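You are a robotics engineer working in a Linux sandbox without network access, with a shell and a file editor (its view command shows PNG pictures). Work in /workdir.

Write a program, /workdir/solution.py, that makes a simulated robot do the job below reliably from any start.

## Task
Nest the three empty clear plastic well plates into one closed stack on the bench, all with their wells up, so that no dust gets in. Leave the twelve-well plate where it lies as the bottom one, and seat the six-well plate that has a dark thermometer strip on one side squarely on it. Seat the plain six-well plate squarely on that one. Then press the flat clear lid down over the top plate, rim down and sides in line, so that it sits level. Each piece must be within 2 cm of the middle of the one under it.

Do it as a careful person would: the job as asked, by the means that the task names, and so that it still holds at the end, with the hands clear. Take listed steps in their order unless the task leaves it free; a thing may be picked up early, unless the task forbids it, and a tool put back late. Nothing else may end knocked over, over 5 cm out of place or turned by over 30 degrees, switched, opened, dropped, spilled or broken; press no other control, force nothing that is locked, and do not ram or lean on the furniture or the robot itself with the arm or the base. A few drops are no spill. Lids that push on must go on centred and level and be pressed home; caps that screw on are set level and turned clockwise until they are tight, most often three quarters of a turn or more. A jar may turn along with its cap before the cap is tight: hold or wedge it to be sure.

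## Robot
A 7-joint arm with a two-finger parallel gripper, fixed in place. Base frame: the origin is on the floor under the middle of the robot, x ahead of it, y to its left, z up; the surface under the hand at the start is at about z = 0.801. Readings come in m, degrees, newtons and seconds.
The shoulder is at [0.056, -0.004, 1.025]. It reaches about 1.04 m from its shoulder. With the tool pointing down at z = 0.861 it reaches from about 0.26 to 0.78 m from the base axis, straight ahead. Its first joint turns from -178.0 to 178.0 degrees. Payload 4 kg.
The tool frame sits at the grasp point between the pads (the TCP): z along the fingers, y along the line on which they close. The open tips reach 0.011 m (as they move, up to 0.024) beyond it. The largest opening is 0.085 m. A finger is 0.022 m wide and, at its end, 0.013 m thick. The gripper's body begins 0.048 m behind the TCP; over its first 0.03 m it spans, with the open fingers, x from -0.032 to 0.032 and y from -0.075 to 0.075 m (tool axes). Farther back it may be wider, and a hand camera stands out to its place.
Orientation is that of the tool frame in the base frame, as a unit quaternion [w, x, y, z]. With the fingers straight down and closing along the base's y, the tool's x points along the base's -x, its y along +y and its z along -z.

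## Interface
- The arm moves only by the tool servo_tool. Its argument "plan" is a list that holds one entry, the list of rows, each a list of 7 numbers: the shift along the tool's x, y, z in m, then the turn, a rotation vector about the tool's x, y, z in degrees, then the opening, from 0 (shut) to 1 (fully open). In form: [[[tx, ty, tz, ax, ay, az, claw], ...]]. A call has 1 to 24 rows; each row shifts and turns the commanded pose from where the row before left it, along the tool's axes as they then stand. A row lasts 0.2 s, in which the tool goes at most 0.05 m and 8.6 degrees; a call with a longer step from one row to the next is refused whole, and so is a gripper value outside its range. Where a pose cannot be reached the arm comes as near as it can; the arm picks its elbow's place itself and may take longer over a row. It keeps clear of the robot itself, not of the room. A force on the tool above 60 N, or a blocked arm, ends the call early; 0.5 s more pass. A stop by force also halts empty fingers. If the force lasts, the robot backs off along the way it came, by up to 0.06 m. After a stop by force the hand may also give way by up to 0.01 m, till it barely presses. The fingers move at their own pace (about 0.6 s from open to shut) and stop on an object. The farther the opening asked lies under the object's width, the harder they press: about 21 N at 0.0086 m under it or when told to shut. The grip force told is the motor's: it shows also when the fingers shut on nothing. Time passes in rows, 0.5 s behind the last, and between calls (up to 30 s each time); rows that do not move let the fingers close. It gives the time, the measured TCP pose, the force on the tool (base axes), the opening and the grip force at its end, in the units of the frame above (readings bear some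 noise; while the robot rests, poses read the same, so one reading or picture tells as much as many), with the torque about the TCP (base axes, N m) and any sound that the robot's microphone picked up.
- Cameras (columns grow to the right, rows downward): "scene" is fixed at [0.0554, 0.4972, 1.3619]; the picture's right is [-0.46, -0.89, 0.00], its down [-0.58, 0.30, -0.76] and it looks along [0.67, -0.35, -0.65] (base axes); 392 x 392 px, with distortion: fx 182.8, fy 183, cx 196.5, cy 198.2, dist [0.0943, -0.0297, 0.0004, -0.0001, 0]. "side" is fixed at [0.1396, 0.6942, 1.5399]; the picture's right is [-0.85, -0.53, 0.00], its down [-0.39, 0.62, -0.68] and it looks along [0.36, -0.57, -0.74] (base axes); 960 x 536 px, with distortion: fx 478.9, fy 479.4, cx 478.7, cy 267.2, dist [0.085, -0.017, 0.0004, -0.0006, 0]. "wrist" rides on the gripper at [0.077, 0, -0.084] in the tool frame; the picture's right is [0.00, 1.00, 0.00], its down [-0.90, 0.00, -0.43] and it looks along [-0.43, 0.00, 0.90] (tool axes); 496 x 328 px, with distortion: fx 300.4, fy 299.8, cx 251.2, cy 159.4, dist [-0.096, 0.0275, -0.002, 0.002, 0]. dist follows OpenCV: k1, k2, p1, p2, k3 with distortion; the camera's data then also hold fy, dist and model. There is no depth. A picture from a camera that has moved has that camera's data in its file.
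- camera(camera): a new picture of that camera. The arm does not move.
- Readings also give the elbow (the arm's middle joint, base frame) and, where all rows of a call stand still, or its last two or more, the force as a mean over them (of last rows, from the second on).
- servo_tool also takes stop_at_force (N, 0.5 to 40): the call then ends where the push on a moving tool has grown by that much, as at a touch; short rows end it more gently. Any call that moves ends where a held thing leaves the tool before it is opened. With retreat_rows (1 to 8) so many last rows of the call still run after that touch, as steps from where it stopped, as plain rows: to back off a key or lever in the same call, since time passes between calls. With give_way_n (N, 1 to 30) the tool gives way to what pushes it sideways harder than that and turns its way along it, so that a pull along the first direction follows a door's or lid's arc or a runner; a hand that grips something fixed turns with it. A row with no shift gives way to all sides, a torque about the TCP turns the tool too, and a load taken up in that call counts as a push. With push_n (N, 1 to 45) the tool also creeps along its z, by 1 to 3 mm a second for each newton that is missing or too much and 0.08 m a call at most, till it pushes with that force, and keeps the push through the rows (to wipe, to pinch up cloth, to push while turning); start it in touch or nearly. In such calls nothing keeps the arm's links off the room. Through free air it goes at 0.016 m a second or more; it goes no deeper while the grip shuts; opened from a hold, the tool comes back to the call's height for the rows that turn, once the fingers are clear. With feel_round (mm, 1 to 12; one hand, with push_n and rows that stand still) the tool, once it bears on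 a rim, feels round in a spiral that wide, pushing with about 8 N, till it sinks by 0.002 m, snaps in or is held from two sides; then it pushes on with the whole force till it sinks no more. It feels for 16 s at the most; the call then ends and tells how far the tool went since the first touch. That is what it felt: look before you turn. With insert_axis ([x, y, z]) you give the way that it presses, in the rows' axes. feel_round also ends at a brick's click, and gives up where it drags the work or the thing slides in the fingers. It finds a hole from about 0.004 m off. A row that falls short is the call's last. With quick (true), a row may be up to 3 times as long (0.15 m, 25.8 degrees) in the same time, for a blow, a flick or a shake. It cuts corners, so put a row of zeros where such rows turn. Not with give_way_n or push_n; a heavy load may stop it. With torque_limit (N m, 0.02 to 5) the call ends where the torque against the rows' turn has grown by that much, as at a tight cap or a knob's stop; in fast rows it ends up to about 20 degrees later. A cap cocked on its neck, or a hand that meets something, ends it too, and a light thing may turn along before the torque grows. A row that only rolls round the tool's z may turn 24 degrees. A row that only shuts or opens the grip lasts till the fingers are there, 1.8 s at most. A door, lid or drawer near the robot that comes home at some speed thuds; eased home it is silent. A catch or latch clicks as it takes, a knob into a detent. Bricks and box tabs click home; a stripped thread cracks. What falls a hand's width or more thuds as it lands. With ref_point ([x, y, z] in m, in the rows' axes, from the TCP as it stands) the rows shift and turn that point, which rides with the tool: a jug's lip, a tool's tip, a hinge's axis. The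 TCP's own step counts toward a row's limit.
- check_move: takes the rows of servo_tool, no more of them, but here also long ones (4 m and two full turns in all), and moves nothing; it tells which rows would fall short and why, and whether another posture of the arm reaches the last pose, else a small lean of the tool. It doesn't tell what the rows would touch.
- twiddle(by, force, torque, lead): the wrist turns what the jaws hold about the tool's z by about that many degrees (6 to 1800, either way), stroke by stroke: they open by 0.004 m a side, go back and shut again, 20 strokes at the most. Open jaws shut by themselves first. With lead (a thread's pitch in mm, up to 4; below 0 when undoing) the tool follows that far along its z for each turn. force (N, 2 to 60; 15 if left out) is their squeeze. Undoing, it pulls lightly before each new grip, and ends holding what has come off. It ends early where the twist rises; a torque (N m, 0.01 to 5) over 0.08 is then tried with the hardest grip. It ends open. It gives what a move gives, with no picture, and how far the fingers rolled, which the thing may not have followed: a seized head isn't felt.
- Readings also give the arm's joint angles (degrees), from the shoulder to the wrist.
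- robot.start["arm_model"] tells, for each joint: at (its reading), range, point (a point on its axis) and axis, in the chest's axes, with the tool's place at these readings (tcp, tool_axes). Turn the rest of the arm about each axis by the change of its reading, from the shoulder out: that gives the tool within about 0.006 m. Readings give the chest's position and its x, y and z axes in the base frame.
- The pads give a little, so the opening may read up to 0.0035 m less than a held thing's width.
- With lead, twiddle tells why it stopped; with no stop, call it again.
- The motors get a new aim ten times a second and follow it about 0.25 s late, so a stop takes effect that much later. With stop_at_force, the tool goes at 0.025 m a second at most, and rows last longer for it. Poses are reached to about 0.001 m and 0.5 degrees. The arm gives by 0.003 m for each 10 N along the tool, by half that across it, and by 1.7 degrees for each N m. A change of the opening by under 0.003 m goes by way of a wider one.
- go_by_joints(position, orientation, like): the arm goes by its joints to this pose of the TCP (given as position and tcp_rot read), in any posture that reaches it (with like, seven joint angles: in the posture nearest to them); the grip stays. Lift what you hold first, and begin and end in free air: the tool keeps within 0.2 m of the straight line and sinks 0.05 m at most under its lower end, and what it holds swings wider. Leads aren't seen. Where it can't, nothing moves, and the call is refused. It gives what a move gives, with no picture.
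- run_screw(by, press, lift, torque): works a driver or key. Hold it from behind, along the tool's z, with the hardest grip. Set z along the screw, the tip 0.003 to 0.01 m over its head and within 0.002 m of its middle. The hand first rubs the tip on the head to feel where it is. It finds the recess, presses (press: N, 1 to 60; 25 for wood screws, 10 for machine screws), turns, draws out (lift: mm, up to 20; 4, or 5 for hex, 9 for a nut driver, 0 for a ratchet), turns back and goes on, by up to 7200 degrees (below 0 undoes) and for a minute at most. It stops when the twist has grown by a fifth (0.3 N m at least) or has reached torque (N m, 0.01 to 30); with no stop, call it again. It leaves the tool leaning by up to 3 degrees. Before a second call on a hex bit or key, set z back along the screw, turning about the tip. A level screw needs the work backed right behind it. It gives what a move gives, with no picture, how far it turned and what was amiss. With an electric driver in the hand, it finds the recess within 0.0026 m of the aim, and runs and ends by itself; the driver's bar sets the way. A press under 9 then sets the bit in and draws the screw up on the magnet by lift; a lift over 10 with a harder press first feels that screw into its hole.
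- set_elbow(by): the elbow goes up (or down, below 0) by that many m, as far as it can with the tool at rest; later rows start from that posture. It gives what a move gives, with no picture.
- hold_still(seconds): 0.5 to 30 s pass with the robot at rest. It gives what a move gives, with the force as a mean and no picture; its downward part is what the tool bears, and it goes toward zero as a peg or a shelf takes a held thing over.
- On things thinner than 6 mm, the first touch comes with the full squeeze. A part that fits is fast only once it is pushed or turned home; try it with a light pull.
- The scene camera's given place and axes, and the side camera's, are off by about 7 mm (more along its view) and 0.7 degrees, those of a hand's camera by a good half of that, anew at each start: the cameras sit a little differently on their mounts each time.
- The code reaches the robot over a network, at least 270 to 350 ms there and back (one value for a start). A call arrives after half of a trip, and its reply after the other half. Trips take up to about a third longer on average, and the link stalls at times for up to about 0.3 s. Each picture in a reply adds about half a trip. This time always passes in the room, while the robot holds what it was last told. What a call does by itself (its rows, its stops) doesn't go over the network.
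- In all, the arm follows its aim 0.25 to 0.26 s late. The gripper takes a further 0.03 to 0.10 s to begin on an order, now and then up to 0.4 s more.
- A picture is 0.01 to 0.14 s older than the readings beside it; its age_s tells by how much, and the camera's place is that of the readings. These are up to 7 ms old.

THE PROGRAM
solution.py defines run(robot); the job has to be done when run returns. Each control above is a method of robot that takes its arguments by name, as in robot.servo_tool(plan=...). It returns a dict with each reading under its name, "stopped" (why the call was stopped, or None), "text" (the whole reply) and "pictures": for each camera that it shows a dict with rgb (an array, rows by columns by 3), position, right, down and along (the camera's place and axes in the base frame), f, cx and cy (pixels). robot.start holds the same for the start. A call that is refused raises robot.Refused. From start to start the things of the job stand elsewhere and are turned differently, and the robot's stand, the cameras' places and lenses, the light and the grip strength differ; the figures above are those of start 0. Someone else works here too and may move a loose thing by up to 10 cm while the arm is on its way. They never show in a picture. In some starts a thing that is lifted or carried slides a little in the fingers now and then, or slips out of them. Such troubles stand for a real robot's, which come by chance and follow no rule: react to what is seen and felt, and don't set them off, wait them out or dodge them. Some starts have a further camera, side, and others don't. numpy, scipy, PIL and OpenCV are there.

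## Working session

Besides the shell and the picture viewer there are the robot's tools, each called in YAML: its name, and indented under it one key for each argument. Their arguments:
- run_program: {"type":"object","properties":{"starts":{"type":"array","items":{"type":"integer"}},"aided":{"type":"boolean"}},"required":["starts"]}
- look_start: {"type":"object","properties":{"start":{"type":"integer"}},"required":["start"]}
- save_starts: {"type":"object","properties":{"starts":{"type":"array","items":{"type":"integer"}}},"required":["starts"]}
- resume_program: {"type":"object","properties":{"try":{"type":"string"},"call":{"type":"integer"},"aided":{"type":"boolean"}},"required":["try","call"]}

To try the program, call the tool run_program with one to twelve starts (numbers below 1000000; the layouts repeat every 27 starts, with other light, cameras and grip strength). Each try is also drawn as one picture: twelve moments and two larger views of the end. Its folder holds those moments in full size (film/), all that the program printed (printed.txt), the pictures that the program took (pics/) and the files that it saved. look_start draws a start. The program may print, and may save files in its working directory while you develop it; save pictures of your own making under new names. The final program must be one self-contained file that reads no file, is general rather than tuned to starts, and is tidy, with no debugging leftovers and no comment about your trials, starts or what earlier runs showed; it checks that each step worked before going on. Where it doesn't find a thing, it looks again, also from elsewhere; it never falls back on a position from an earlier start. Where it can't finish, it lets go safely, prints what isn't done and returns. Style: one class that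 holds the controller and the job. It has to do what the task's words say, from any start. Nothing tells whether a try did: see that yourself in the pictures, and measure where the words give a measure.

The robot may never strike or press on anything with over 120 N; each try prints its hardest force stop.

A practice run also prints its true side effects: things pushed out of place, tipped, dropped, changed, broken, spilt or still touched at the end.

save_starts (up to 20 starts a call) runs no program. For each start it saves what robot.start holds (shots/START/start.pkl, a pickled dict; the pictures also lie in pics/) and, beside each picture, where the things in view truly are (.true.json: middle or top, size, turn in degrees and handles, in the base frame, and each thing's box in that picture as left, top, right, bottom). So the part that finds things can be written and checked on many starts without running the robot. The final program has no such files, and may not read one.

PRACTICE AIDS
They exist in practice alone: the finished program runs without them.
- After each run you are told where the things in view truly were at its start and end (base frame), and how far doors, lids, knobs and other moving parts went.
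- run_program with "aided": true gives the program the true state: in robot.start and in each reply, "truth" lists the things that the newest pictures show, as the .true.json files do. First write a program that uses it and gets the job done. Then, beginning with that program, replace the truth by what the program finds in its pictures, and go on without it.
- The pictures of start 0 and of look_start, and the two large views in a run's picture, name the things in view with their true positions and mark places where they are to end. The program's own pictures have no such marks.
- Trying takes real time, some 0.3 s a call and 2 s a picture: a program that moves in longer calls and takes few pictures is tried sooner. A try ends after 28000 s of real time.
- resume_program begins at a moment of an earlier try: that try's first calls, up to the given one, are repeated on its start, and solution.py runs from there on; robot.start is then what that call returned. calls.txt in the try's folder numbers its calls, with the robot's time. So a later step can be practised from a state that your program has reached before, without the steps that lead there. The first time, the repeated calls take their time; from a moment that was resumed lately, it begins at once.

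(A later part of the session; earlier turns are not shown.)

run_program:
  starts: [28,30]
  aided: true

```text
start 28: the program ran to its end; ended at 559 s after 284 calls; force stops 0; side effects: plate lid on the floor; plate was pushed out of place; plate is still touched; picture: runs/045_start28/film.png
truly, at the start (base frame, m): six-well plate with thermometer strip middle [0.431, 0.394, 0.81], turned 161.0 degrees; twelve-well plate middle [0.204, 0.239, 0.81], turned 7.0 degrees; six-well plate middle [0.609, 0.132, 0.81], turned 122.0 degrees; well plate lid middle [0.479, -0.009, 0.805], turned -88.0 degrees; apply button middle [0.507, 0.311, 0.834], slid to -0.0 (shut 0.0, open 0.004); feed button middle [0.533, 0.284, 0.834], slid to -0.0 (shut 0.0, open 0.004); reset button middle [0.56, 0.258, 0.834], slid to -0.0 (shut 0.0, open 0.004); labeller power switch middle [0.586, 0.231, 0.839], turned to 60.0 degrees (shut 0.0, open 60.0); printer cover middle [0.608, 0.485, 1.012], turned to -0.0 degrees (shut 0.0, open 165.0); print head lever middle [0.465, 0.595, 0.994], turned to -0.0 degrees (shut 0.0, open 85.0); ribbon supply knob middle [0.605, 0.562, 1.054], turned to 0.0 degrees (shut 0.0, open 360.0); label reel middle [0.694, 0.494, 1.012], turned -45.0 degrees; liner rewind knob middle [0.639, 0.528, 0.916], turned to 0.0 degrees (shut 0.0, open 360.0); ribbon take-up knob middle [0.538, 0.626, 1.053], turned to 0.0 degrees (shut 0.0, open 360.0)
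truly, at the end (base frame, m): six-well plate with thermometer strip middle [0.124, 0.148, 0.799], turned -135.0 degrees; twelve-well plate middle [0.132, 0.156, 0.784], turned 45.0 degrees; six-well plate middle [0.117, 0.141, 0.814], turned -135.0 degrees; well plate lid middle [0.056, 0.266, 0.036], turned 51.0 degrees; printer cover middle [0.608, 0.485, 1.012], turned to -0.0 degrees (shut 0.0, open 165.0); apply button middle [0.507, 0.311, 0.834], slid to -0.0 (shut 0.0, open 0.004); feed button middle [0.533, 0.284, 0.834], slid to -0.0 (shut 0.0, open 0.004); print head lever middle [0.465, 0.595, 0.994], turned to -0.0 degrees (shut 0.0, open 85.0); liner rewind knob middle [0.639, 0.528, 0.916], turned to 0.0 degrees (shut 0.0, open 360.0); reset button middle [0.56, 0.258, 0.834], slid to -0.0 (shut 0.0, open 0.004); ribbon supply knob middle [0.605, 0.562, 1.054], turned to 0.0 degrees (shut 0.0, open 360.0); labeller power switch middle [0.586, 0.231, 0.839], turned to 60.0 degrees (shut 0.0, open 60.0); label reel middle [0.694, 0.494, 1.012], turned -45.0 degrees; print head middle [0.525, 0.643, 0.961], slid to -0.0 (shut 0.0, open 0.01); ribbon take-up knob middle [0.538, 0.626, 1.053], turned to 0.0 degrees (shut 0.0, open 360.0); pinch roller lever middle [0.491, 0.695, 0.886], turned to 0.0 degrees (shut 0.0, open 50.0)
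truly, parts that move: apply button slides from 0 (shut) to 4 (open) mm: -0 at the start, -0 to -0 on the way, -0 at the end; feed button slides from 0 (shut) to 4 (open) mm: -0 at the start, -0 to -0 on the way, -0 at the end; reset button slides from 0 (shut) to 4 (open) mm: -0 at the start, -0 to -0 on the way, -0 at the end; labeller power switch turns from 0 (shut) to 60 (open) degrees: 60 at the start, 60 to 60 on the way, 60 at the end; printer cover turns from 0 (shut) to 165 (open) degrees: -0 at the start, -0 to -0 on the way, -0 at the end; print head lever turns from 0 (shut) to 85 (open) degrees: -0 at the start, -0 to -0 on the way, -0 at the end; ribbon supply knob turns from 0 (shut) to 360 (open) degrees: 0 at the start, 0 to 0 on the way, 0 at the end; liner rewind knob turns from 0 (shut) to 360 (open) degrees: 0 at the start, 0 to 0 on the way, 0 at the end
7 -3.1  0.2 -0.2  0.3 -0.2] F [ 1.  -0.6  4.4] M [0.01 0.15 0.01] w 12.4 
   misfit 0.65 0.84 [ 0.    0.04  0.04 -0.11  0.2   0.01]
   inspect plain 0.78 [609.1 131.7 800.  122.1] t0
   pinch 31.50
   grasp 0.81 [ -0.46   0.32 -31.53  -0.12   0.74   0.  ]
   inspect strip 0.61 [202.9 236.8 818.    6.8] t0
   grasp 0.76 [ -0.73   0.35 -36.9   -0.09   0.4    0.03]
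   inspect strip 0.60 [202.7 236.7 818.    6.9] t0
   grasp 0.78 [ -0.99  -0.08 -40.2   -1.4    1.14   0.05]
Trying again: the move was stopped: stopped in row 4: the held thing left the tool; the commanded pose is now the measured one.
   at 142.7 [207.2 240.1 886.8   7. ] 0.0
      TRUE strip [203 233 829] -174.0 t1 [0.818, 0.84] plain [202 235 850] -179.0 t1 [0.838, 0.861] lid [479  -9 805] -88.0 t0 [0.8, 0.81]
   inspect plain 0.77 [201.4 235.6 839.3   1.2] t1
   pinch 31.00
   grasp 0.77 [ -0.76   0.38 -30.85   0.07   0.03   0.02]
   inspect strip 0.41 [203.5 232.8 818.    5.6] t0
   grasp 0.76 [ -0.78   0.39 -30.91   0.06   0.1    0.04]
  175 press    [ 3.8  4.8  0.4 -0.   0.2  0.1] F [-0.3 -0.5  4. ] M [-0.01  0.04 -0.02] w 11.9 
   misfit 0.56 0.82 [-0.09  0.03  0.19 -0.15  0.21 -0.05]
== plates 184.1
SNAP plates 104
   inspect lid 0.79 [478.4  -8.9 800.   92.4] t0
   tips 2.9 3.3 F 28.3 w 84.7
Trying again: the lid did not come up with the fingers.
   at 225.1 [491.8  -9.1 831.7 -87.6] 0.0851
      TRUE strip [206 233 828] -174.0 t0 [0.818, 0.838] plain [206 233 846] -174.0 t0 [0.836, 0.857] lid [539 -52 805] -96.0 t0 [0.8, 0.81]
   inspect lid 0.83 [538.2 -52.4 800.   84.1] t0
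   inspect lid 0.83 [538.4 -52.4 800.   84.3] t0
   tips 2.5 1.9 F 19.5 w 86.2
   inspect plain 0.76 [205.8 233.7 836.    5.6] t0
   grasp 0.69 [ -4.5    0.64 -15.74  -0.09  -0.26   0.24]
  288 on       [ 0.4 -0.3  0.3 -0.3  0.1 -0. ] F [-0.   0.   2.7] M [-0.1   0.07 -0.02] w 86.2 
  294 rolled   [ 0.5 -0.   0.9  0.1  0.3 -0.1] F [-0.2  0.2  1. ] M [ 0.01  0.01 -0.03] w 85.1 
STAGED PUSH
Trying again: pushed.
   at 310.1 [211.2 247.1 926.3   5.5] 0.0
      TRUE strip [206 232 828] -175.0 t0 [0.818, 0.838] plain [206 232 846] -175.0 t0 [0.836, 0.857] lid [220 302 832] -1.0 t42 [0.8, 0.865]
   inspect plain 0.76 [205.8 232.4 836.    5. ] t0
   proud -0.2 
   inspect lid 0.09 [391.2 188.6 826.  -27.2] t13
GAVE UP the lid was not found
      TRUE twelve [132 156 784] 45.0 t34 [0.74, 0.828] strip [124 148 799] -135.0 t34 [0.755, 0.843] plain [117 141 814] -135.0 t34 [0.77, 0.858] lid [ 56 266  35] 51.0 t24 [0.0, 0.071]

start 30: the program ran to its end; ended at 899 s after 400 calls; force stops 0; side effects: plate was pushed out of place; picture: runs/045_start30/film.png
truly, at the start (base frame, m): six-well plate with thermometer strip middle [0.531, 0.454, 0.81], turned 27.0 degrees; twelve-well plate middle [0.551, 0.136, 0.81], turned 165.0 degrees; six-well plate middle [0.721, 0.098, 0.81], turned -126.0 degrees; well plate lid middle [0.746, -0.147, 0.805], turned 149.0 degrees
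truly, at the end (base frame, m): six-well plate with thermometer strip middle [0.666, 0.152, 0.828], turned 30.0 degrees; twelve-well plate middle [0.666, 0.152, 0.81], turned -150.0 degrees; six-well plate middle [0.666, 0.152, 0.846], turned 30.0 degrees; well plate lid middle [0.699, 0.092, 0.832], turned -150.0 degrees; read button middle [0.943, -0.12, 0.814], slid to -0.0 (shut 0.0, open 0.004); labeller power switch middle [0.657, 0.231, 0.839], turned to 60.0 degrees (shut 0.0, open 60.0); reset button middle [0.631, 0.258, 0.834], slid to -0.0 (shut 0.0, open 0.004); feed button middle [0.604, 0.284, 0.834], slid to -0.0 (shut 0.0, open 0.004); apply button middle [0.578, 0.311, 0.834], slid to -0.0 (shut 0.0, open 0.004); lab beaker middle [1.011, 0.114, 0.847], turned -45.0 degrees
truly, parts that move: apply button slides from 0 (shut) to 4 (open) mm: -0 at the start, -0 to -0 on the way, -0 at the end; feed button slides from 0 (shut) to 4 (open) mm: -0 at the start, -0 to -0 on the way, -0 at the end; print head lever turns from 0 (shut) to 85 (open) degrees: -0 at the start, -0 to -0 on the way, -0 at the end; reset button slides from 0 (shut) to 4 (open) mm: -0 at the start, -0 to -0 on the way, -0 at the end; labeller power switch turns from 0 (shut) to 60 (open) degrees: 60 at the start, 60 to 60 on the way, 60 at the end; printer cover turns from 0 (shut) to 165 (open) degrees: -0 at the start, -0 to -0 on the way, -0 at the end; liner rewind knob turns from 0 (shut) to 360 (open) degrees: 0 at the start, 0 to 0 on the way, 0 at the end; ribbon supply knob turns from 0 (shut) to 360 (open) degrees: 0 at the start, 0 to 0 on the way, 0 at the end
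1 F 16.6 w 86.0
   inspect plain 0.58 [553.3 133.8 836.  165.7] t0
   grasp 0.70 [  0.23  -0.2  -15.96   0.5    0.38  -0.24]
  335 on       [ 0.2 -0.7 -0.1 -0.  -0.   0.1] F [-0.3  0.6  2.2] M [ 0.01  0.02 -0.02] w 86.0 
  341 rolled   [-0.7  0.7 -1.   0.2 -0.2 -0.2] F [-0.4  0.3  0.2] M [-0.03  0.01 -0.  ] w 84.9 
STAGED PUSH
Trying again: pushed.
   at 356.9 [573.4 120.4 924.9 -14.4] 0.0001
      TRUE strip [554 136 828] -15.0 t0 [0.818, 0.838] plain [554 136 846] -15.0 t0 [0.836, 0.857] lid [514  78 833] 159.0 t43 [0.8, 0.866]
   inspect plain 0.63 [554.6 135.3 836.  165.4] t0
   proud -0.2 
   inspect lid 0.53 [513.3  52.4 800.  165.2] t0
   inspect lid 0.86 [512.9  53.  800.  165.3] t0
  448 slid     [ 0.  -0.   0.8  0.  -0.  -0. ] F [0.2 0.6 2.6] M [0.03 0.01 0.01] w 0.0 
   inspect lid 0.95 [499.7  21.4 800.  165.1] t0
   inspect lid 0.83 [499.7  21.5 800.  165.2] t0
  476 slid     [ 0.   0.   0.8 -0.   0.   0. ] F [-0.3  1.2  2.6] M [ 0.01  0.04 -0.02] w 0.1 
   inspect lid 0.88 [486.2 -11.8 800.  165.1] t0
   tips 2.3 2.6 F 10.8 w 85.8
   inspect plain 0.58 [554.4 135.5 836.  165.5] t0
   grasp 0.68 [  0.74  -0.12 -16.15  -0.29   0.07   0.02]
  522 on       [ 0.  -0.4  0.1 -0.4  0.2 -0. ] F [0.3 0.3 2.1] M [-0.1   0.14 -0.01] w 85.8 
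  528 rolled   [ 0.1  1.2 -0.7  0.4 -0.4  0.3] F [ 0.9 -0.  -0.1] M [-0.04 -0.01 -0.  ] w 85.3 
STAGED PUSH
Trying again: pushed.
   at 543.5 [566.1 124.8 924.7 165.8] 0.0
      TRUE strip [555 137 828] -15.0 t0 [0.818, 0.838] plain [555 137 846] -15.0 t0 [0.836, 0.857] lid [512  78 832] 159.0 t42 [0.8, 0.865]
   inspect plain 0.61 [555.8 136.2 836.  165.2] t0
   proud -0.2 
   inspect lid 0.17 [442.2 178.  867.2  51. ] t18
   inspect lid 0.50 [ 713.4   79.7  854.5 -148.4] t19
   inspect lid 0.46 [711.7  84.4 820.8  29.2] t18
  663 slid     [-0.   0.   0.1  0.  -0.   0. ] F [ 0.7 -0.4  0.3] M [-0.04  0.01  0.01] w 0.0 
   inspect lid 0.35 [ 709.7   79.1  829.8 -159.6] t21
   inspect lid 0.58 [679.9 173.5 795.6  29.8] t1
   inspect lid 0.22 [741.3 180.7 800.  126.2] t0
   inspect lid 0.47 [684.4 162.6 800.   30.1] t0
   inspect lid 0.35 [705.  153.8 823.9 -65.1] t21
   inspect lid 0.23 [720.9 199.2 800.  119.9] t0
   inspect lid 0.34 [684.8 162.6 800.   29.8] t0
   inspect lid 0.21 [842.5 200.2 800.  135.9] t0
GAVE UP the lid was not found
      TRUE twelve [666 152 810] -150.0 t0 [0.8, 0.82] strip [666 152 828] 30.0 t0 [0.818, 0.838] plain [666 152 846] 30.0 t0 [0.836, 0.857] lid [699  92 832] -150.0 t42 [0.8, 0.865]
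```

```bash
cd /workdir; ls; wc -l src/*.py; cat dev/mk.sh dev/full.py dev/ed.py; cat src/f_lid.py src/g_job.py
```

```text
__pycache__
dev
pics
runs
shots
solution.py
src
src_bak1
src_bak2
src_bak3
src_bak4
start0
v
   91 src/a_geometry.py
  347 src/b_vision.py
  141 src/c_motion.py
  188 src/d_find.py
  131 src/e_plates.py
  142 src/f_lid.py
   45 src/g_job.py
 1085 total
#!/bin/bash
# mk.sh driver.py [snapshot]
cd /workdir; cat src/[a-h]_*.py dev/dbg.py > solution.py
[ -n "$2" ] && { echo "STATE='$(base64 -w0 $2)'" >> solution.py; python -c "import pickle;print('call',pickle.load(open('$2','rb'))['call'])"; }
cat dev/$1 >> solution.py; python -m py_compile solution.py
def run(robot):
    s=Stacker(Spy(robot)); s.work(); s.view(); s.told(*TITLES)
def sub(f,a,b,n=1):
    f='/workdir/'+f; s=open(f).read(); assert s.count(a)>=1,(f,a)
    if n==1: assert s.count(a)==1,(f,a,s.count(a))
    open(f,'w').write(s.replace(a,b))
def between(f,a,b,new):
    f='/workdir/'+f; s=open(f).read(); i=s.index(a); j=s.index(b,i+len(a)) if b else len(s); open(f,'w').write(s[:i]+new+s[j:])
G,V,M,F,P,L,J=['src/'+n+'.py' for n in 'a_geometry b_vision c_motion d_find e_plates f_lid g_job'.split()]
    def take_lid(self, pose):
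        """The lid is a hair wider than the open jaws: lay one finger against it and ease the other over its edge,
        with a corner of the pad first."""
        def tipped(roll, aside, z=0.0, pitch=14):
            corner = shift(-ahead * 0.011, side * (aside - JAW / 2), 0.003 + z) @ turn(side * roll) @ turn(y=-ahead * pitch)
            return pose @ corner @ shift(ahead * 0.011, side * JAW / 2, OPEN_TIPS) @ DOWN

        ahead, side = np.copysign(1, (pose[:2, 3] - self.shoulder) @ pose[:2, :2])
        corners = np.array([[ahead * 0.011, side * y, OPEN_TIPS] for y in (-JAW / 2, JAW / 2)])
        self.opening = JAW
        self.approach(tipped(4.5, -0.003, 0.010))
        offset = self.aim @ inv(tipped(4.5, -0.003, 0.010))
        if self.move(offset @ tipped(4.5, -0.003), step=0.003, stop_at_force=4):
            raise RuntimeError('the finger did not go down beside the lid')
        self.follow([offset @ tipped(4.5, aside) for aside in np.linspace(-0.003, 0.002, 6)]
                    + [offset @ tipped(4.5 - 2.5 * t, 0.002 + 0.001 * t) for t in np.linspace(0, 1, 6)], rest=1)
        for _ in range(12):
            first, second = carry(self.tool(), corners)[:, 2] - pose[2, 3]
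            if max(first, second) < 0.0028 or self.force()[2] > 28:
                break
            roll = side * np.clip(350 * (second - first), -0.8, 0.8)
            self.move(shift(z=-0.0015) @ self.aim @ turn(x=roll), rest=2)
        print('   tips %.1f %.1f F %.1f w %.1f' % (first * 1e3, second * 1e3, self.force()[2], self.now['gripper_width'] * 1e3))  #D
        lid = pose @ shift(y=(inv(pose) @ self.tool())[1, 3])
        self.move(lid @ shift(z=OPEN_TIPS + (0.002 if second < 0.0045 else 0.012)) @ DOWN, step=0.001, swing=2, rest=2)
        self.held, self.grasp = 'lid', inv(self.tool()) @ lid
        self.rise(0.018, step=0.004, rest=2)
        if not self.clasping():
            raise RuntimeError('the lid did not come up with the fingers')

    def clasping(self):
        return self.now['gripper_width'] > JAW + 0.00055

    def bring_lid(self):
        """The clasp is a light one, so carry the lid just over the bench until it is near the stack."""
        way = (self.place['twelve'] - self.aim)[:2, 3]
        if norm(way) > 0.2:
            radius, bearing, z = self.polar(shift(*way * (1 - 0.18 / norm(way))) @ self.aim)[:3]
            self.move(self.from_polar(radius, bearing, z, self.roll(), 0, 0, 0), step=0.015, stop_at_force=3)
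        if not self.clasping():
            raise RuntimeError('the lid slipped out of the fingers')

    def free_sides(self, top):
        """The end and the long side of the stack (0 to 3, from its x) that the hand has most room to work at."""
        away = (top[:2, 3] - self.shoulder) * (1 if self.radius(top) < 0.44 else -1)
        return 0 if away @ top[:2, 0] > 0 else 2, 1 if away @ top[:2, 1] > 0 else 3

    def lay_lid(self):
        """Rest the lid on the stack, jutting out at one corner, and roll the jaws until they are free of it."""
        top = self.find(self.stack[-1])
        if not self.clasping():
            raise RuntimeError('the lid slipped out of the fingers')
        with suppress(RuntimeError):
            self.measure_grasp(self.views[-1])
        end, side = self.free_sides(top)
        lid = top @ shift(0.004 * (1 - end), 0.013 * (2 - side), PLATE_HEIGHT)
        upright, hinge = lid @ inv(self.grasp), lid @ turn(z=90 * side - 90) @ shift(0, -LID_HALF_WIDTH, 0.007)
        self.approach(shift(z=0.006) @ upright, 0.0007)
        if not self.rise(-0.014, step=0.0015, stop_at_force=2.5):
            raise RuntimeError('the lid did not come to rest on the stack')
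        self.rise(-0.001, rest=2)
        self.log('on', upright)  #D
        start = self.aim
        rolled = [hinge @ shift(y=-0.002 * angle / 25) @ turn(x=-angle) @ inv(hinge) @ start for angle in range(2, 26)]
        if self.follow(rolled, stop_at_force=25):
            self.move(start, step=0.003, swing=2)
            raise RuntimeError('the lid stuck in the jaws')
        self.log('rolled')  #D
        self.move(self.aim @ shift(z=-0.02), step=0.003)
        self.move(hinge @ shift(y=0.012) @ inv(hinge) @ self.aim, step=0.004)
        self.rise(0.055)
        self.move(level(self.aim, self.aim[2, 3]) @ DOWN)
        if self.clasping():
            raise RuntimeError('the lid stayed in the jaws')
        self.held, self.place['lid'] = None, lid

    def square_lid(self, top, side, room):
        """Push one side of the lid flush with the plate under it, with the flank of the shut fingers."""
        face = top @ turn(z=90 * side) @ shift((0.064, LID_HALF_WIDTH)[side % 2] + 0.011, 0, SHUT_TIPS)
        upright = inv(face) @ self.facing(face) @ DOWN
        self.opening = 0.0
        self.travel(face @ shift(room, 0, 0.045) @ upright, height=0.9)
        if self.move(face @ shift(room, 0, 0.005) @ upright, step=0.005, stop_at_force=2.5):
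            raise RuntimeError('the fingers met something beside the stack')
        self.move(face @ shift(-0.002, 0, 0.013) @ upright, step=0.002, rest=1)     # rising, lest they pin the lid
        self.move(face @ shift(0.006, 0, 0.015) @ upright)
        self.rise(0.035)
        self.opening = JAW

    def press_top(self):
        """Press on the middle of the stack, hard if the lid is about to go home; gives the height above the plates."""
        top = self.find(self.stack[-1])
        self.opening = 0.0
        self.travel(self.facing(top) @ shift(z=0.068) @ DOWN)
        if not self.rise(-0.029, step=0.003, stop_at_force=3):
            raise RuntimeError('the fingers did not meet the stack')
        for newtons, rows in ((6, 5), (20, 8)):
            self.press(newtons, rest=rows)
            proud = self.tool()[2, 3] - SHUT_TIPS - top[2, 3] - PLATE_HEIGHT
            print('   proud %.1f' % (proud * 1e3), self.now['text'][-300:] if 'click' in self.now['text'] else '')  #D
            if not 0.001 < proud < 0.0032:
                break
        self.move(shift(z=0.02) @ self.tool(), step=0.004)
        self.opening = JAW
        return proud

    def wipe_sides(self):
        """Wipe along the upper edges of the stack, so that a lid that leans on it falls flat."""
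        top = self.facing(self.place[self.stack[-1]]) @ shift(z=0.007 + SHUT_TIPS)
        self.opening = 0.0
        for x, y, way in ((0, 0.062, (0.11, 0)), (-0.081, 0, (0, 0.09)), (0, -0.062, (-0.11, 0)), (0.081, 0, (0, -0.09))):
            self.move(top @ shift(x, y, 0.035) @ shift(*way) @ DOWN)
            self.rise(-0.035, step=0.005, stop_at_force=2)
            self.move(top @ shift(x, y) @ inv(shift(*way)) @ DOWN, step=0.005, stop_at_force=3)
            self.rise(0.035)
        self.opening = JAW

    def add_lid(self, name):
        near = self.upset and not self.held and name in self.place and apart(self.place[name], self.place['twelve']) < 0.15
        if near and self.press_top() > 0.001:
            room, rounds = 0.04, (0, 2, 0, 2, 0)
        else:
            if near:
                self.wipe_sides()
            if not self.held:
                self.take_lid(self.find_in_reach(name))
                self.bring_lid()
            self.lay_lid()
            self.view(); self.told('lid', 'plain')  #D
            room, rounds = 0.024, (0, 2, 0, 2)
        for across in rounds:
            top = self.find(self.stack[-1])
            for side in reversed(self.free_sides(top)):
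                self.square_lid(top, (side + across) % 4, room)
            proud = self.press_top()
            self.view(); self.told('lid', 'plain')  #D
            if proud < 0.001:
                raise RuntimeError('the lid is not on the stack')
            if proud < 0.0027:
                return
        raise LookupError('the lid lies on the stack but does not go down over the plate')

    # ---- the job ----

    def let_go(self):
        """Come to rest clear of everything, after setting down what the hand still holds."""
        self.aim, name = self.tool(), self.held
        if name and name != 'lid' and self.pinching():
            with suppress(RuntimeError, self.robot.Refused):
                self.travel(self.facing(self.place[name]) @ shift(z=0.02) @ inv(self.grasp))
                self.rise(-0.04, step=0.003, stop_at_force=3)
        if name:
            self.place[name] = level(self.tool() @ self.grasp, BENCH)
        if self.opening < JAW and self.now['gripper_width'] > 0.005:
            self.release_plate()
        if not self.clasping():
            self.held = None
        self.rise(max(0.005, 0.9 - self.aim[2, 3]), step=0.015)
        self.opening = JAW

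    def attempt(self, step, name):
        for _ in range(8):
            try:
                return step(name)
            except (RuntimeError, self.robot.Refused) as trouble:
                print(f'Trying again: {trouble}.')
                print('   at', self.now['time'], xy(self.tool()), self.now['gripper_width']); self.view(); self.told('strip', 'plain', 'lid')  #D
                self.upset = name if name not in self.stack else None
                with suppress(RuntimeError, self.robot.Refused):
                    self.let_go()
        raise LookupError('too many tries failed')

    def work(self):
        try:
            self.attempt(self.calibrate, 'twelve')
            for name in ('strip', 'plain', 'lid'):
                self.attempt(self.add_lid if name == 'lid' else self.add_plate, name)
                self.stack.append(name)
                self.upset = None
                print('== stacked', name, self.now['time'])  #D
            print('The stack is closed.')
        except (LookupError, RuntimeError, self.robot.Refused) as trouble:
            missing = ', '.join(TITLES[name] for name in TITLES if name not in self.stack)
            print(f'Not finished, since {trouble}. Not on the stack: {missing}.')
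        with suppress(RuntimeError, self.robot.Refused):
            self.let_go()
            self.travel(self.from_polar(0.45, self.polar(self.aim)[1], 1.0, self.roll(), 0, 0, 0))
```

```bash
cd /workdir; ls runs | tail -20; grep -l brush_top -r . --include=*.py | head
```

```text
038_start26
039_start18
039_start22
039_start26
040_start18
040_start22
040_start26
041_start27
041_start29
041_start32
042_start28
042_start30
042_start33
043_start28
043_start30
043_start34
044_start28
044_start30
045_start28
045_start30
./runs/044_start28/solution.py
./runs/044_start30/solution.py
```

```bash
cd /workdir; cat src/a_geometry.py src/b_vision.py
```

```text
"""Nest three clear well plates into one stack and close it with their lid.

Lengths are in m and poses are 4 x 4 matrices in the base frame. A part's frame lies in the
middle of its foot, with x along its long sides. The clear parts are seen with the wrist camera
by the thin bright lines of their moulded edges.
"""
from collections import deque
from contextlib import suppress
from itertools import cycle, islice
from operator import itemgetter
from types import SimpleNamespace

import cv2
import numpy as np
from numpy.linalg import inv, norm
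from scipy.fft import fft2, ifft2
from scipy.ndimage import grey_opening
from scipy.spatial.transform import Rotation

BENCH = 0.800
PLATE_HEIGHT = 0.0203
NEST_RISE = 0.018           # from the foot of a plate to the foot of the one seated on it
LID_HEIGHT = 0.009
LID_HALF_WIDTH = 0.043
JAW = 0.085
OPEN_TIPS, SHUT_TIPS = 0.0116, 0.0242      # how far the fingertips reach beyond the tool's frame
REACH = 0.705               # from the shoulder, with the tool upright
NEAR = 0.55                 # from the shoulder; the hand may turn freely within it
GRID, CELL = 384, 0.002     # the search grid on the bench
DOWN = np.diag([-1.0, 1.0, -1.0, 1.0])      # the tool's axes in the frame of the part under it
TITLES = {'twelve': 'twelve-well plate', 'strip': 'six-well plate with the strip',
          'plain': 'plain six-well plate', 'lid': 'lid'}
PLANE = (0, 1, 5)                           # the freedoms of a part that lies flat


def twist(v):
    """The pose made of a shift v[:3] and a rotation vector v[3:] in radians."""
    pose = np.eye(4)
    pose[:3, :3] = cv2.Rodrigues(np.array(v[3:], float))[0]
    pose[:3, 3] = v[:3]
    return pose


def shift(x=0.0, y=0.0, z=0.0):
    return twist([x, y, z, 0, 0, 0])


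def turn(x=0.0, y=0.0, z=0.0):
    return twist([0, 0, 0, *np.radians([x, y, z])])


def parts_of(pose):
    """A pose's shift and its rotation vector in degrees."""
    return np.r_[pose[:3, 3], Rotation.from_matrix(pose[:3, :3]).as_rotvec(degrees=True)]


def heading(pose):
    return np.degrees(np.arctan2(-pose[0, 1], pose[1, 1]))


def tilt(pose):
    return np.degrees(np.arccos(min(1.0, abs(pose[2, 2]))))


def level(pose, z):
    """The pose laid flat at the height z."""
    return shift(pose[0, 3], pose[1, 3], z) @ turn(z=heading(pose))


def apart(a, b):
    return norm(a[:2, 3] - b[:2, 3])


def wrap(angle, period=360):
    return (angle + period / 2) % period - period / 2


def carry(pose, points):
    return points @ pose[:3, :3].T + pose[:3, 3]


def overlap(a, b, gap=-0.01, height=np.inf):
    """Whether the foot of part a comes nearer to part b than the gap, below that height over the foot of b."""
    points = carry(inv(b) @ a, np.array([[x, y, 0] for x in span(0.064, 0.016) for y in span(0.042, 0.014)]))
    return bool(((abs(points[:, :2]) < [0.064 + gap, 0.042 + gap]).all(1) & (points[:, 2] < height)).any())


def span(reach, step):
    return np.arange(-reach, reach + step / 2, step)


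# ---- the parts' edges: rows of point, tangent and outward normal (zero if seen from all sides) ----

def outline(half_x, half_y, z, sided):
    rows = []
    for axis, half, other in ((0, half_x, half_y), (1, half_y, half_x)):
        for along in np.linspace(0.004 - half, half - 0.004, int(half / 0.0015)):
            for sign in (-1, 1):
                point, tangent, normal = np.zeros((3, 3))
                point[[axis, 1 - axis, 2]] = along, sign * other, z
                tangent[axis], normal[1 - axis] = 1, sign * sided
                rows.append(np.r_[point, tangent, normal])
    return np.array(rows)


def plate_edges(columns, rows, pitch, radius):
    edges = [outline(0.0633, 0.04215, 0.0006, True), outline(0.0633, 0.04215, 0.0122, True),
             outline(0.0613, 0.04015, 0.0197, False)]
    a = np.linspace(0, 2 * np.pi, int(2 * np.pi * radius / 0.003), endpoint=False)
    rim = np.c_[radius * np.cos(a), radius * np.sin(a), 0 * a + 0.0202, -np.sin(a), np.cos(a), np.zeros((len(a), 4))]
    for x in span((columns - 1) / 2, 1):
        edges += [rim + np.r_[x * pitch, y * pitch, np.zeros(7)] for y in span((rows - 1) / 2, 1)]
    return np.vstack(edges)


LID_SIDES = outline(0.0645, 0.0435, 0.004, True)
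SIX_WELLS = plate_edges(3, 2, 0.03912, 0.018)
EDGES = {
    'twelve': plate_edges(4, 3, 0.02601, 0.01155),
    'strip': SIX_WELLS,
    'plain': SIX_WELLS,
    'lid': np.vstack([outline(0.0634, 0.0424, 0.0005, True), outline(0.0634, 0.0424, 0.0082, False),
                      outline(0.060, 0.039, 0.0094, False)]),
}


# ---- pictures ----

def sample(image, pixels):
    flat = pixels.reshape(-1, 2).astype(np.float32)
    padded = np.vstack([flat, np.zeros((-len(flat) % 256, 2), np.float32)]).reshape(-1, 256, 2)
    values = cv2.remap(image, padded, None, cv2.INTER_LINEAR, borderMode=cv2.BORDER_CONSTANT)
    return values.reshape(-1, *image.shape[2:])[:len(flat)].reshape(*pixels.shape[:-1], *image.shape[2:])


def doubled(normals):
    """Directions as vectors of twice their angle, so that opposite ones agree."""
    x, y = normals[..., 0], normals[..., 1]
    return np.stack([x * x - y * y, 2 * x * y], -1)


def bright_lines(image):
    """The thin bright lines of a log-brightness image, as doubled normals of length up to 1."""
    soft, fine = (cv2.GaussianBlur(image, (0, 0), sigma) for sigma in (0.9, 0.6))
    xx, yy, xy = (cv2.Sobel(soft, cv2.CV_32F, *order, ksize=3) for order in ((2, 0), (0, 2), (1, 1)))
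    angle = np.arctan2(-2 * xy, yy - xx) / 2
    normal = np.dstack([np.cos(angle), np.sin(angle)])
    pixels = np.dstack(np.indices(image.shape, np.float32)[::-1])
    beside = [cv2.remap(fine, pixels + side * normal, None, cv2.INTER_LINEAR, borderMode=cv2.BORDER_REPLICATE)
              for side in (-2, 2)]
    height = np.maximum(fine - np.maximum(*beside), 0)
    return doubled(normal) * (height ** 2 / (height ** 2 + 0.03 ** 2))[..., None]


def make_view(picture, mount_error):
    view = SimpleNamespace(focal=np.array([picture['f'], picture['fy']]), dist=picture['dist'],
                           centre=np.array([picture['cx'], picture['cy']]))
    axes = Rotation.from_matrix(np.c_[picture['right'], picture['down'], picture['along']])
    view.pose = twist([*picture['position'], *axes.as_rotvec()]) @ twist(mount_error)
    grey = picture['rgb'].astype(np.float32).mean(2)
    log, box = np.log(grey + 20), np.ones((9, 9), np.uint8)
    fingers = cv2.morphologyEx(np.uint8(grey < 0.55 * np.percentile(grey, 75)), cv2.MORPH_OPEN, box)
    view.free = np.pad(np.float32(1 - cv2.dilate(fingers, box))[3:-3, 3:-3], 3)
    view.lines = bright_lines(log) * view.free[..., None]
    view.smooth = cv2.GaussianBlur(log, (0, 0), 0.6)
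    view.paper = cv2.morphologyEx(cv2.medianBlur(view.smooth, 3), cv2.MORPH_CLOSE, box[:7, :7])     # without its print
    view.faint = 1 / (1 + ((view.paper - cv2.erode(view.smooth, box[:5, :5])) / 0.45) ** 4)         # away from print
    return view


def project(view, points, mount_error=(0,) * 6):
    local = carry(inv(view.pose @ twist(mount_error)), points)
    x, y = (np.clip(local[..., i] / np.maximum(local[..., 2], 1e-3), -1.3, 1.3) for i in (0, 1))
    k1, k2, p1, p2 = view.dist[:4]
    r2 = x * x + y * y
    radial = 1 + k1 * r2 + k2 * r2 * r2
    bent = [x * radial + 2 * p1 * x * y + p2 * (r2 + 2 * x * x), y * radial + p1 * (r2 + 2 * y * y) + 2 * p2 * x * y]
    return np.stack(bent, -1) * view.focal + view.centre


# ---- fitting edges to pictures ----

def shown(view, edges, pose):
    """The edge points that face the camera, with their pixels and their normals in the picture."""
    ray = carry(inv(pose), view.pose[:3, 3]) - edges[:, :3]
    edges = edges[(edges[:, 6:] * ray).sum(1) >= 0.12 * norm(edges[:, 6:], axis=1) * norm(ray, axis=1)]
    pixels = project(view, carry(pose, edges[:, :3]))
    along = project(view, carry(pose, edges[:, :3] + 1e-3 * edges[:, 3:6])) - pixels
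    along /= norm(along, axis=1, keepdims=True) + 1e-9
    return edges[:, :3], pixels, along[:, ::-1] * [-1, 1]


def score(view, edges, pose):
    """How well the picture's bright lines bear out the pose, from about 0 to 1."""
    _, pixels, normals = shown(view, edges, pose)
    seen = max(sample(view.free, pixels).sum(), 0.55 * len(pixels))
    return (sample(view.lines, pixels) * doubled(normals)).sum() / seen


def scan(view, edges, pose, changes, blur):
    """The best pose on a grid of small changes, given as values for some of a twist's six entries."""
    grid = np.stack(np.meshgrid(*changes.values(), indexing='ij'), -1).reshape(-1, len(changes))
    every = max(1, len(edges) * len(grid) // 1500000) | 1
    points, pixels, normals = (a[::every] for a in shown(view, edges, pose))
    slopes = [(project(view, carry(pose @ twist(1e-4 * np.eye(6)[i]), points)) - pixels) / 1e-4 for i in changes]
    moved = np.float32(pixels) + np.tensordot(np.float32(grid), np.float32(slopes), 1)
    found = sample(cv2.GaussianBlur(view.lines, (0, 0), blur), moved).reshape(len(grid), -1)
    best = np.zeros(6)
    best[list(changes)] = grid[np.argmax(found @ np.float32(doubled(normals).ravel()))]
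    return pose @ twist(best)


def match(view, edges, pose, reach):
    """For each edge point, the sub-pixel place of the bright line next to it, its normal and a weight."""
    points, pixels, normals = shown(view, edges, pose)
    offsets, rows = span(reach + 2, 0.25), np.arange(len(points))
    across = pixels[:, None] + offsets[:, None] * normals[:, None]
    along = (normals[:, ::-1] * [1, -1])[:, None]
    profile = sum(sample(view.smooth, across + side * along) for side in (-1.2, 0, 1.2)) / 3
    profile = cv2.GaussianBlur(profile, (7, 1), 1.4, sigmaY=0.01)
    left, middle, right, offsets = profile[:, :-16], profile[:, 8:-8], profile[:, 16:], offsets[8:-8]
    peak, last = 2 * middle - left - right, len(offsets) - 2
    best = np.argmax(np.minimum(peak, 0.25) + 0.05 * peak - 0.03 * (offsets / reach) ** 2, 1)
    for _ in range(4):
        best = np.clip(best, 1, last)
        best += np.argmax([peak[rows, best + k] for k in (-1, 0, 1)], 0) - 1
    good = (best >= 1) & (best <= last)
    best = np.clip(best, 1, last)
    a, b, c = (peak[rows, best + k] for k in (-1, 0, 1))
    offset = offsets[best] + 0.125 * np.clip((a - c) / np.minimum(a - 2 * b + c, -1e-6), -1, 1)
    found = pixels + offset[:, None] * normals
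    left, middle, right = left[rows, best], middle[rows, best], right[rows, best]
    height = middle - np.maximum(left, right)
    good &= (height > 0.012) & (sample(view.free, found) > 0.99)
    weights = np.clip(height / 0.05, 0, 1) / (1 + ((left - right) / 0.2) ** 2)
    return points[good], found[good], normals[good], weights[good]


def adjust(views, edges, poses, reach, sizes, apply):
    """One robust least-squares step. apply turns the unknowns, of these sizes, into a pose and a mount error."""
    matches = [match(view, edges, pose, reach) for view, pose in zip(views, poses)]

    def misfit(unknowns):
        pose, mount_error = apply(unknowns)
        return np.concatenate([((project(view, carry(pose, points), mount_error) - found) * normals).sum(1)
                               for view, (points, found, normals, _) in zip(views, matches)])

    weights, step = np.concatenate([m[3] for m in matches]), np.zeros(len(sizes))
    misses = misfit(step)
    slopes = np.stack([(misfit(1e-5 * unit) - misses) / 1e-5 for unit in np.eye(len(sizes))], 1)
    for _ in range(6):
        trust = weights / (1 + ((misses + slopes @ step) / 0.5) ** 2)
        step = -np.linalg.solve(slopes.T @ (slopes * trust[:, None]) + np.diag(np.power(sizes, -2.0)),
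                                slopes.T @ (trust * misses))
    return apply(step)


def refine(view, edges, pose, freedoms=range(6)):
    sizes = np.full(6, 1e-7)
    sizes[list(freedoms)] = np.repeat([0.01, 0.1], 3)[list(freedoms)]
    for reach in (2, 1.5, 1.25):
        pose, _ = adjust([view], edges, [pose], reach, sizes, lambda x: (pose @ twist(x), np.zeros(6)))
    return pose


def locate(view, edges, pose, reach=0.008, swing=0.08):
    """The pose of a part that lies near the given one, in the same plane."""
    pose = scan(view, edges, pose, {0: span(reach, 0.001), 1: span(reach, 0.001), 5: span(swing, 0.02)}, 0.8)
    return refine(view, edges, pose, PLANE)


def locate_freely(view, edges, pose, reach=0.005, heights=span(0.006, 0.0015), lean=0.04):
    """The same for a part that may also lie higher, lower or tilted."""
    pose = scan(view, edges, pose, {0: span(reach, 0.001), 1: span(reach, 0.001), 2: heights,
                                    5: span(0.04, 0.02)}, 1.0)
    pose = scan(view, edges, pose, {0: span(0.001, 0.001), 1: span(0.001, 0.001), 2: span(0.0015, 0.0015),
                                    3: span(lean, 0.02), 4: span(lean, 0.02)}, 0.7)
    return refine(view, edges, pose)


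def locate_askew(view, edges, pose):
    """The same for a part that may be well away from the given height and tilt."""
    moves = {0: span(0.008, 0.002), 1: span(0.008, 0.002), 2: span(0.012, 0.003), 5: span(0.06, 0.03)}
    trials = [scan(view, edges, pose @ turn(x, y), moves, 1.5) for x in span(8, 4) for y in span(24, 4)]
    trials = [refine(view, edges, trial) for trial in trials]
    return locate_freely(view, edges, max(trials, key=lambda trial: score(view, edges, trial)))


# ---- searching a whole picture ----

def ground(view, pixels, z):
    """Where the pixels' rays meet the level z, as complex numbers x + iy."""
    rays = cv2.undistortPoints(((pixels - view.centre) / view.focal)[:, None], np.eye(3), np.array(view.dist))[:, 0]
    rays = np.c_[rays, np.ones(len(rays))] @ view.pose[:3, :3].T
    points = view.pose[:2, 3] + rays[:, :2] * (z - view.pose[2, 3]) / np.minimum(rays[:, 2:], -0.05)
    return points @ [1, 1j]


def spectrum(places, weights):
    """The Fourier transform of weights dropped at these places on the search grid."""
    grid = np.zeros((GRID, GRID), np.complex64)
    np.add.at(grid, (np.rint(places.imag / CELL).astype(int) % GRID, np.rint(places.real / CELL).astype(int) % GRID),
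              weights)
    return fft2(grid)


def votes(view, field, order, z, middle):
    """A field of edge normals (order 1) or doubled ones (order 2) in a picture, laid on the level z."""
    rows, columns = np.nonzero(norm(field, axis=2) > 0.03)
    rows, columns = np.r_[rows, 0], np.r_[columns, 0]
    values, pixels = field[rows, columns] @ [1, 1j], np.c_[columns, rows]
    angle = np.angle(values) / order
    places = ground(view, pixels, z)
    along = ground(view, pixels + np.c_[-np.sin(angle), np.cos(angle)], z) - places
    weights = abs(values) * abs(along) / CELL * np.exp(1j * order * np.angle(1j * along))
    weights[abs(places - middle) > CELL * GRID / 2 - 0.03] = 0
    return spectrum(places - middle, weights)


def tint_edges(view):
    """The sharp but faint steps in brightness on the white bench."""
    white = cv2.erode(np.uint8(view.paper > np.percentile(view.paper, 80) - 0.25), np.ones((9, 9), np.uint8))
    sharp = cv2.GaussianBlur(view.paper, (0, 0), 1.2) - cv2.GaussianBlur(view.paper, (0, 0), 5)
    slope = np.dstack(np.gradient(sharp)[::-1])
    size = norm(slope, axis=2)
    return slope * (white * view.free * size / (size ** 2 + 0.007 ** 2) / 2)[..., None]


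def tint(view, pose):
    """How far the bench is a little darker inside the lid's outline than outside it, from 0 to 1."""
    inside, outside = (project(view, carry(pose, LID_SIDES[:, :3] + d * LID_SIDES[:, 6:])) for d in (-0.008, 0.008))
    step = sample(view.paper, outside) - sample(view.paper, inside)
    white = sample(view.paper, inside) > np.percentile(view.paper, 80) - 0.3
    return np.mean(np.clip(step / 0.06, 0, 1) * (step < 0.18) * white)


def likeness(view, name, pose):
    """The score of a pose, leaning on what tells this kind of part from the others."""
    edges = EDGES[name]
    if name == 'lid':
        return score(view, edges, pose) + 0.3 * tint(view, pose)
    overall = score(view, edges, pose)
    return min(overall, 1.5 * score(view, edges[edges[:, 2] > 0.02], pose))


def spot(view, name, z, avoid=()):
    """Search a picture for one kind of part standing at the height z; gives (likeness, pose) pairs, best first."""
    edges = EDGES[name]
    top = edges[norm(edges[:, 6:], axis=1) == 0]
    middle = ground(view, view.centre[None] + [0, 40], z)[0]
    frequency = np.hypot(*np.meshgrid(*[np.fft.fftfreq(GRID)] * 2))
    narrow, wide, broad = (np.float32(np.exp(-2 * (np.pi * sigma * frequency) ** 2)) for sigma in (0.9, 1.5, 4))
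    lines = votes(view, view.lines * view.faint[..., None], 2, z + top[:, 2].mean(), middle)
    cues = [(top, top[:, 3:5] @ [1j, -1], 2, lines * (narrow - broad))]
    if name == 'lid':
        cues.append((LID_SIDES, LID_SIDES[:, 6:8] @ [1, 1j], 1, votes(view, tint_edges(view), 1, z + 0.004, middle) * wide))
    best, best_yaw = np.zeros((2, GRID, GRID))
    for yaw in range(0, 180, 4):
        spin = np.exp(1j * np.radians(yaw))
        product = sum(seen * spectrum(points[:, :2] @ [1, 1j] * spin, (normals * spin) ** order / len(points)).conj()
                      for points, normals, order, seen in cues)
        response = np.fft.fftshift(ifft2(product).real)
        best_yaw[response > best] = yaw
        best = np.maximum(best, response)
    steps = (np.arange(GRID) - GRID // 2) * CELL
    places, found = middle + steps + 1j * steps[:, None], []
    for pose in avoid:
        best[abs(places - complex(*pose[:2, 3])) < 0.065] = 0
    for _ in range(3):
        if best.max() < 0.05:
            break
        near = abs(places - places.flat[best.argmax()]) < 0.075
        rivals, trials = best * near, []
        while len(trials) < 3 and rivals.max() > 0.6 * best.max():
            place, yaw = places.flat[rivals.argmax()], best_yaw.flat[rivals.argmax()]
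            rivals[abs(places - place) < 0.012] = 0
            pose = locate(view, edges, shift(place.real, place.imag, z) @ turn(z=yaw), 0.005, 0.06)
            trials.append((likeness(view, name, pose), pose))
        fit, pose = max(trials, key=itemgetter(0))
        if not any(overlap(pose, other) for other in [*avoid, *(item[1] for item in found if item[0] > fit)]):
            found.append((fit, pose))
        best[near] = 0
    return sorted(found, key=itemgetter(0), reverse=True)


def spot_freely(view, name, planes):
    """The same for a part that stands on or near any of these planes."""
    found = []
    for plane in planes:
        seen = SimpleNamespace(**{**vars(view), 'pose': inv(plane) @ view.pose})
        poses = [locate_freely(view, EDGES[name], plane @ pose) for _, pose in spot(seen, name, 0.0)[:2]]
        found += [(likeness(view, name, pose), pose) for pose in poses]
    return sorted(found, key=itemgetter(0), reverse=True)


def resting_planes(near):
    """How a part may have come to rest about a place: on top of something, or leaning on it."""
    middle = shift(*near[:2, 3], BENCH)
    return ([middle @ shift(z=z) for z in (0.005, 0.021, 0.039)]
            + [middle @ shift(z=0.055 * np.sin(np.radians(slope))) @ turn(z=way) @ turn(y=slope)
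               for slope, step in ((10, 60), (21, 36)) for way in range(0, 360, step)])


def strip_signs(view, pose):
    """For each long side of a plate: how sharply it darkens at an end of the strip's place, and how well it is seen."""
    signs, x, camera = [], span(0.040, 0.001), carry(inv(pose), view.pose[:3, 3])
    for side in (-1, 1):
        foot, band, head = (project(view, carry(pose, np.c_[x, 0 * x + side * 0.043, 0 * x + z]))
                            for z in (0.001, 0.0045, 0.008))
        along = (band[-1] - band[0]) / norm(band[-1] - band[0])
        height = abs((head - foot).mean(0) @ [along[1], -along[0]])
        shade = grey_opening(sample(view.smooth, band), 9)      # without the bright rims in front of it
        clear = (sample(view.free, band) > 0.9) & (shade < np.percentile(view.smooth, 80) + 0.12)
        middle, steps = abs(x) < 0.0195, []
        for end in (-1, 1):
            inside, outside = (abs(end * x - place) < 0.003 for place in (0.0175, 0.0265))
            if clear[middle].mean() > 0.75 and clear[outside].all():
                steps.append(np.median(shade[outside]) - max(np.median(shade[middle]), np.median(shade[inside])))
        facing = side * camera[1] > 0.043                       # through the plate, the strip is much fainter
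        sight = np.clip(3 * (height - 0.7), 0, 4) if facing else np.clip(0.4 * (height - 3.2), 0, 0.8)
        signs.append((min(max([0, *steps]), 0.4), sight * len(steps) / 2))
    return np.array(signs)


def calibrate(views, edges, pose):
    """The error of the camera's given place on the hand, from several views of one plate on the bench."""
    poses = [locate_freely(view, edges, locate(view, edges, pose, 0.012), heights=span(0.009, 0.0015), lean=0.02)
             for view in views]
    mount_error = np.zeros(6)
    for reach in (1.5, 1.5, 1.25):
        pose, change = adjust(views, edges, poses, reach, np.repeat([0.004, 0.008, 0.1, 0.0005, 0.005, 1], [3, 3, 2, 1, 2, 1]),
                              lambda x: (pose @ twist(x[6:]), x[:6]))
        for view in views:
            view.pose = view.pose @ twist(change)
        poses, mount_error = [pose] * len(views), mount_error + change
    return mount_error, pose
```

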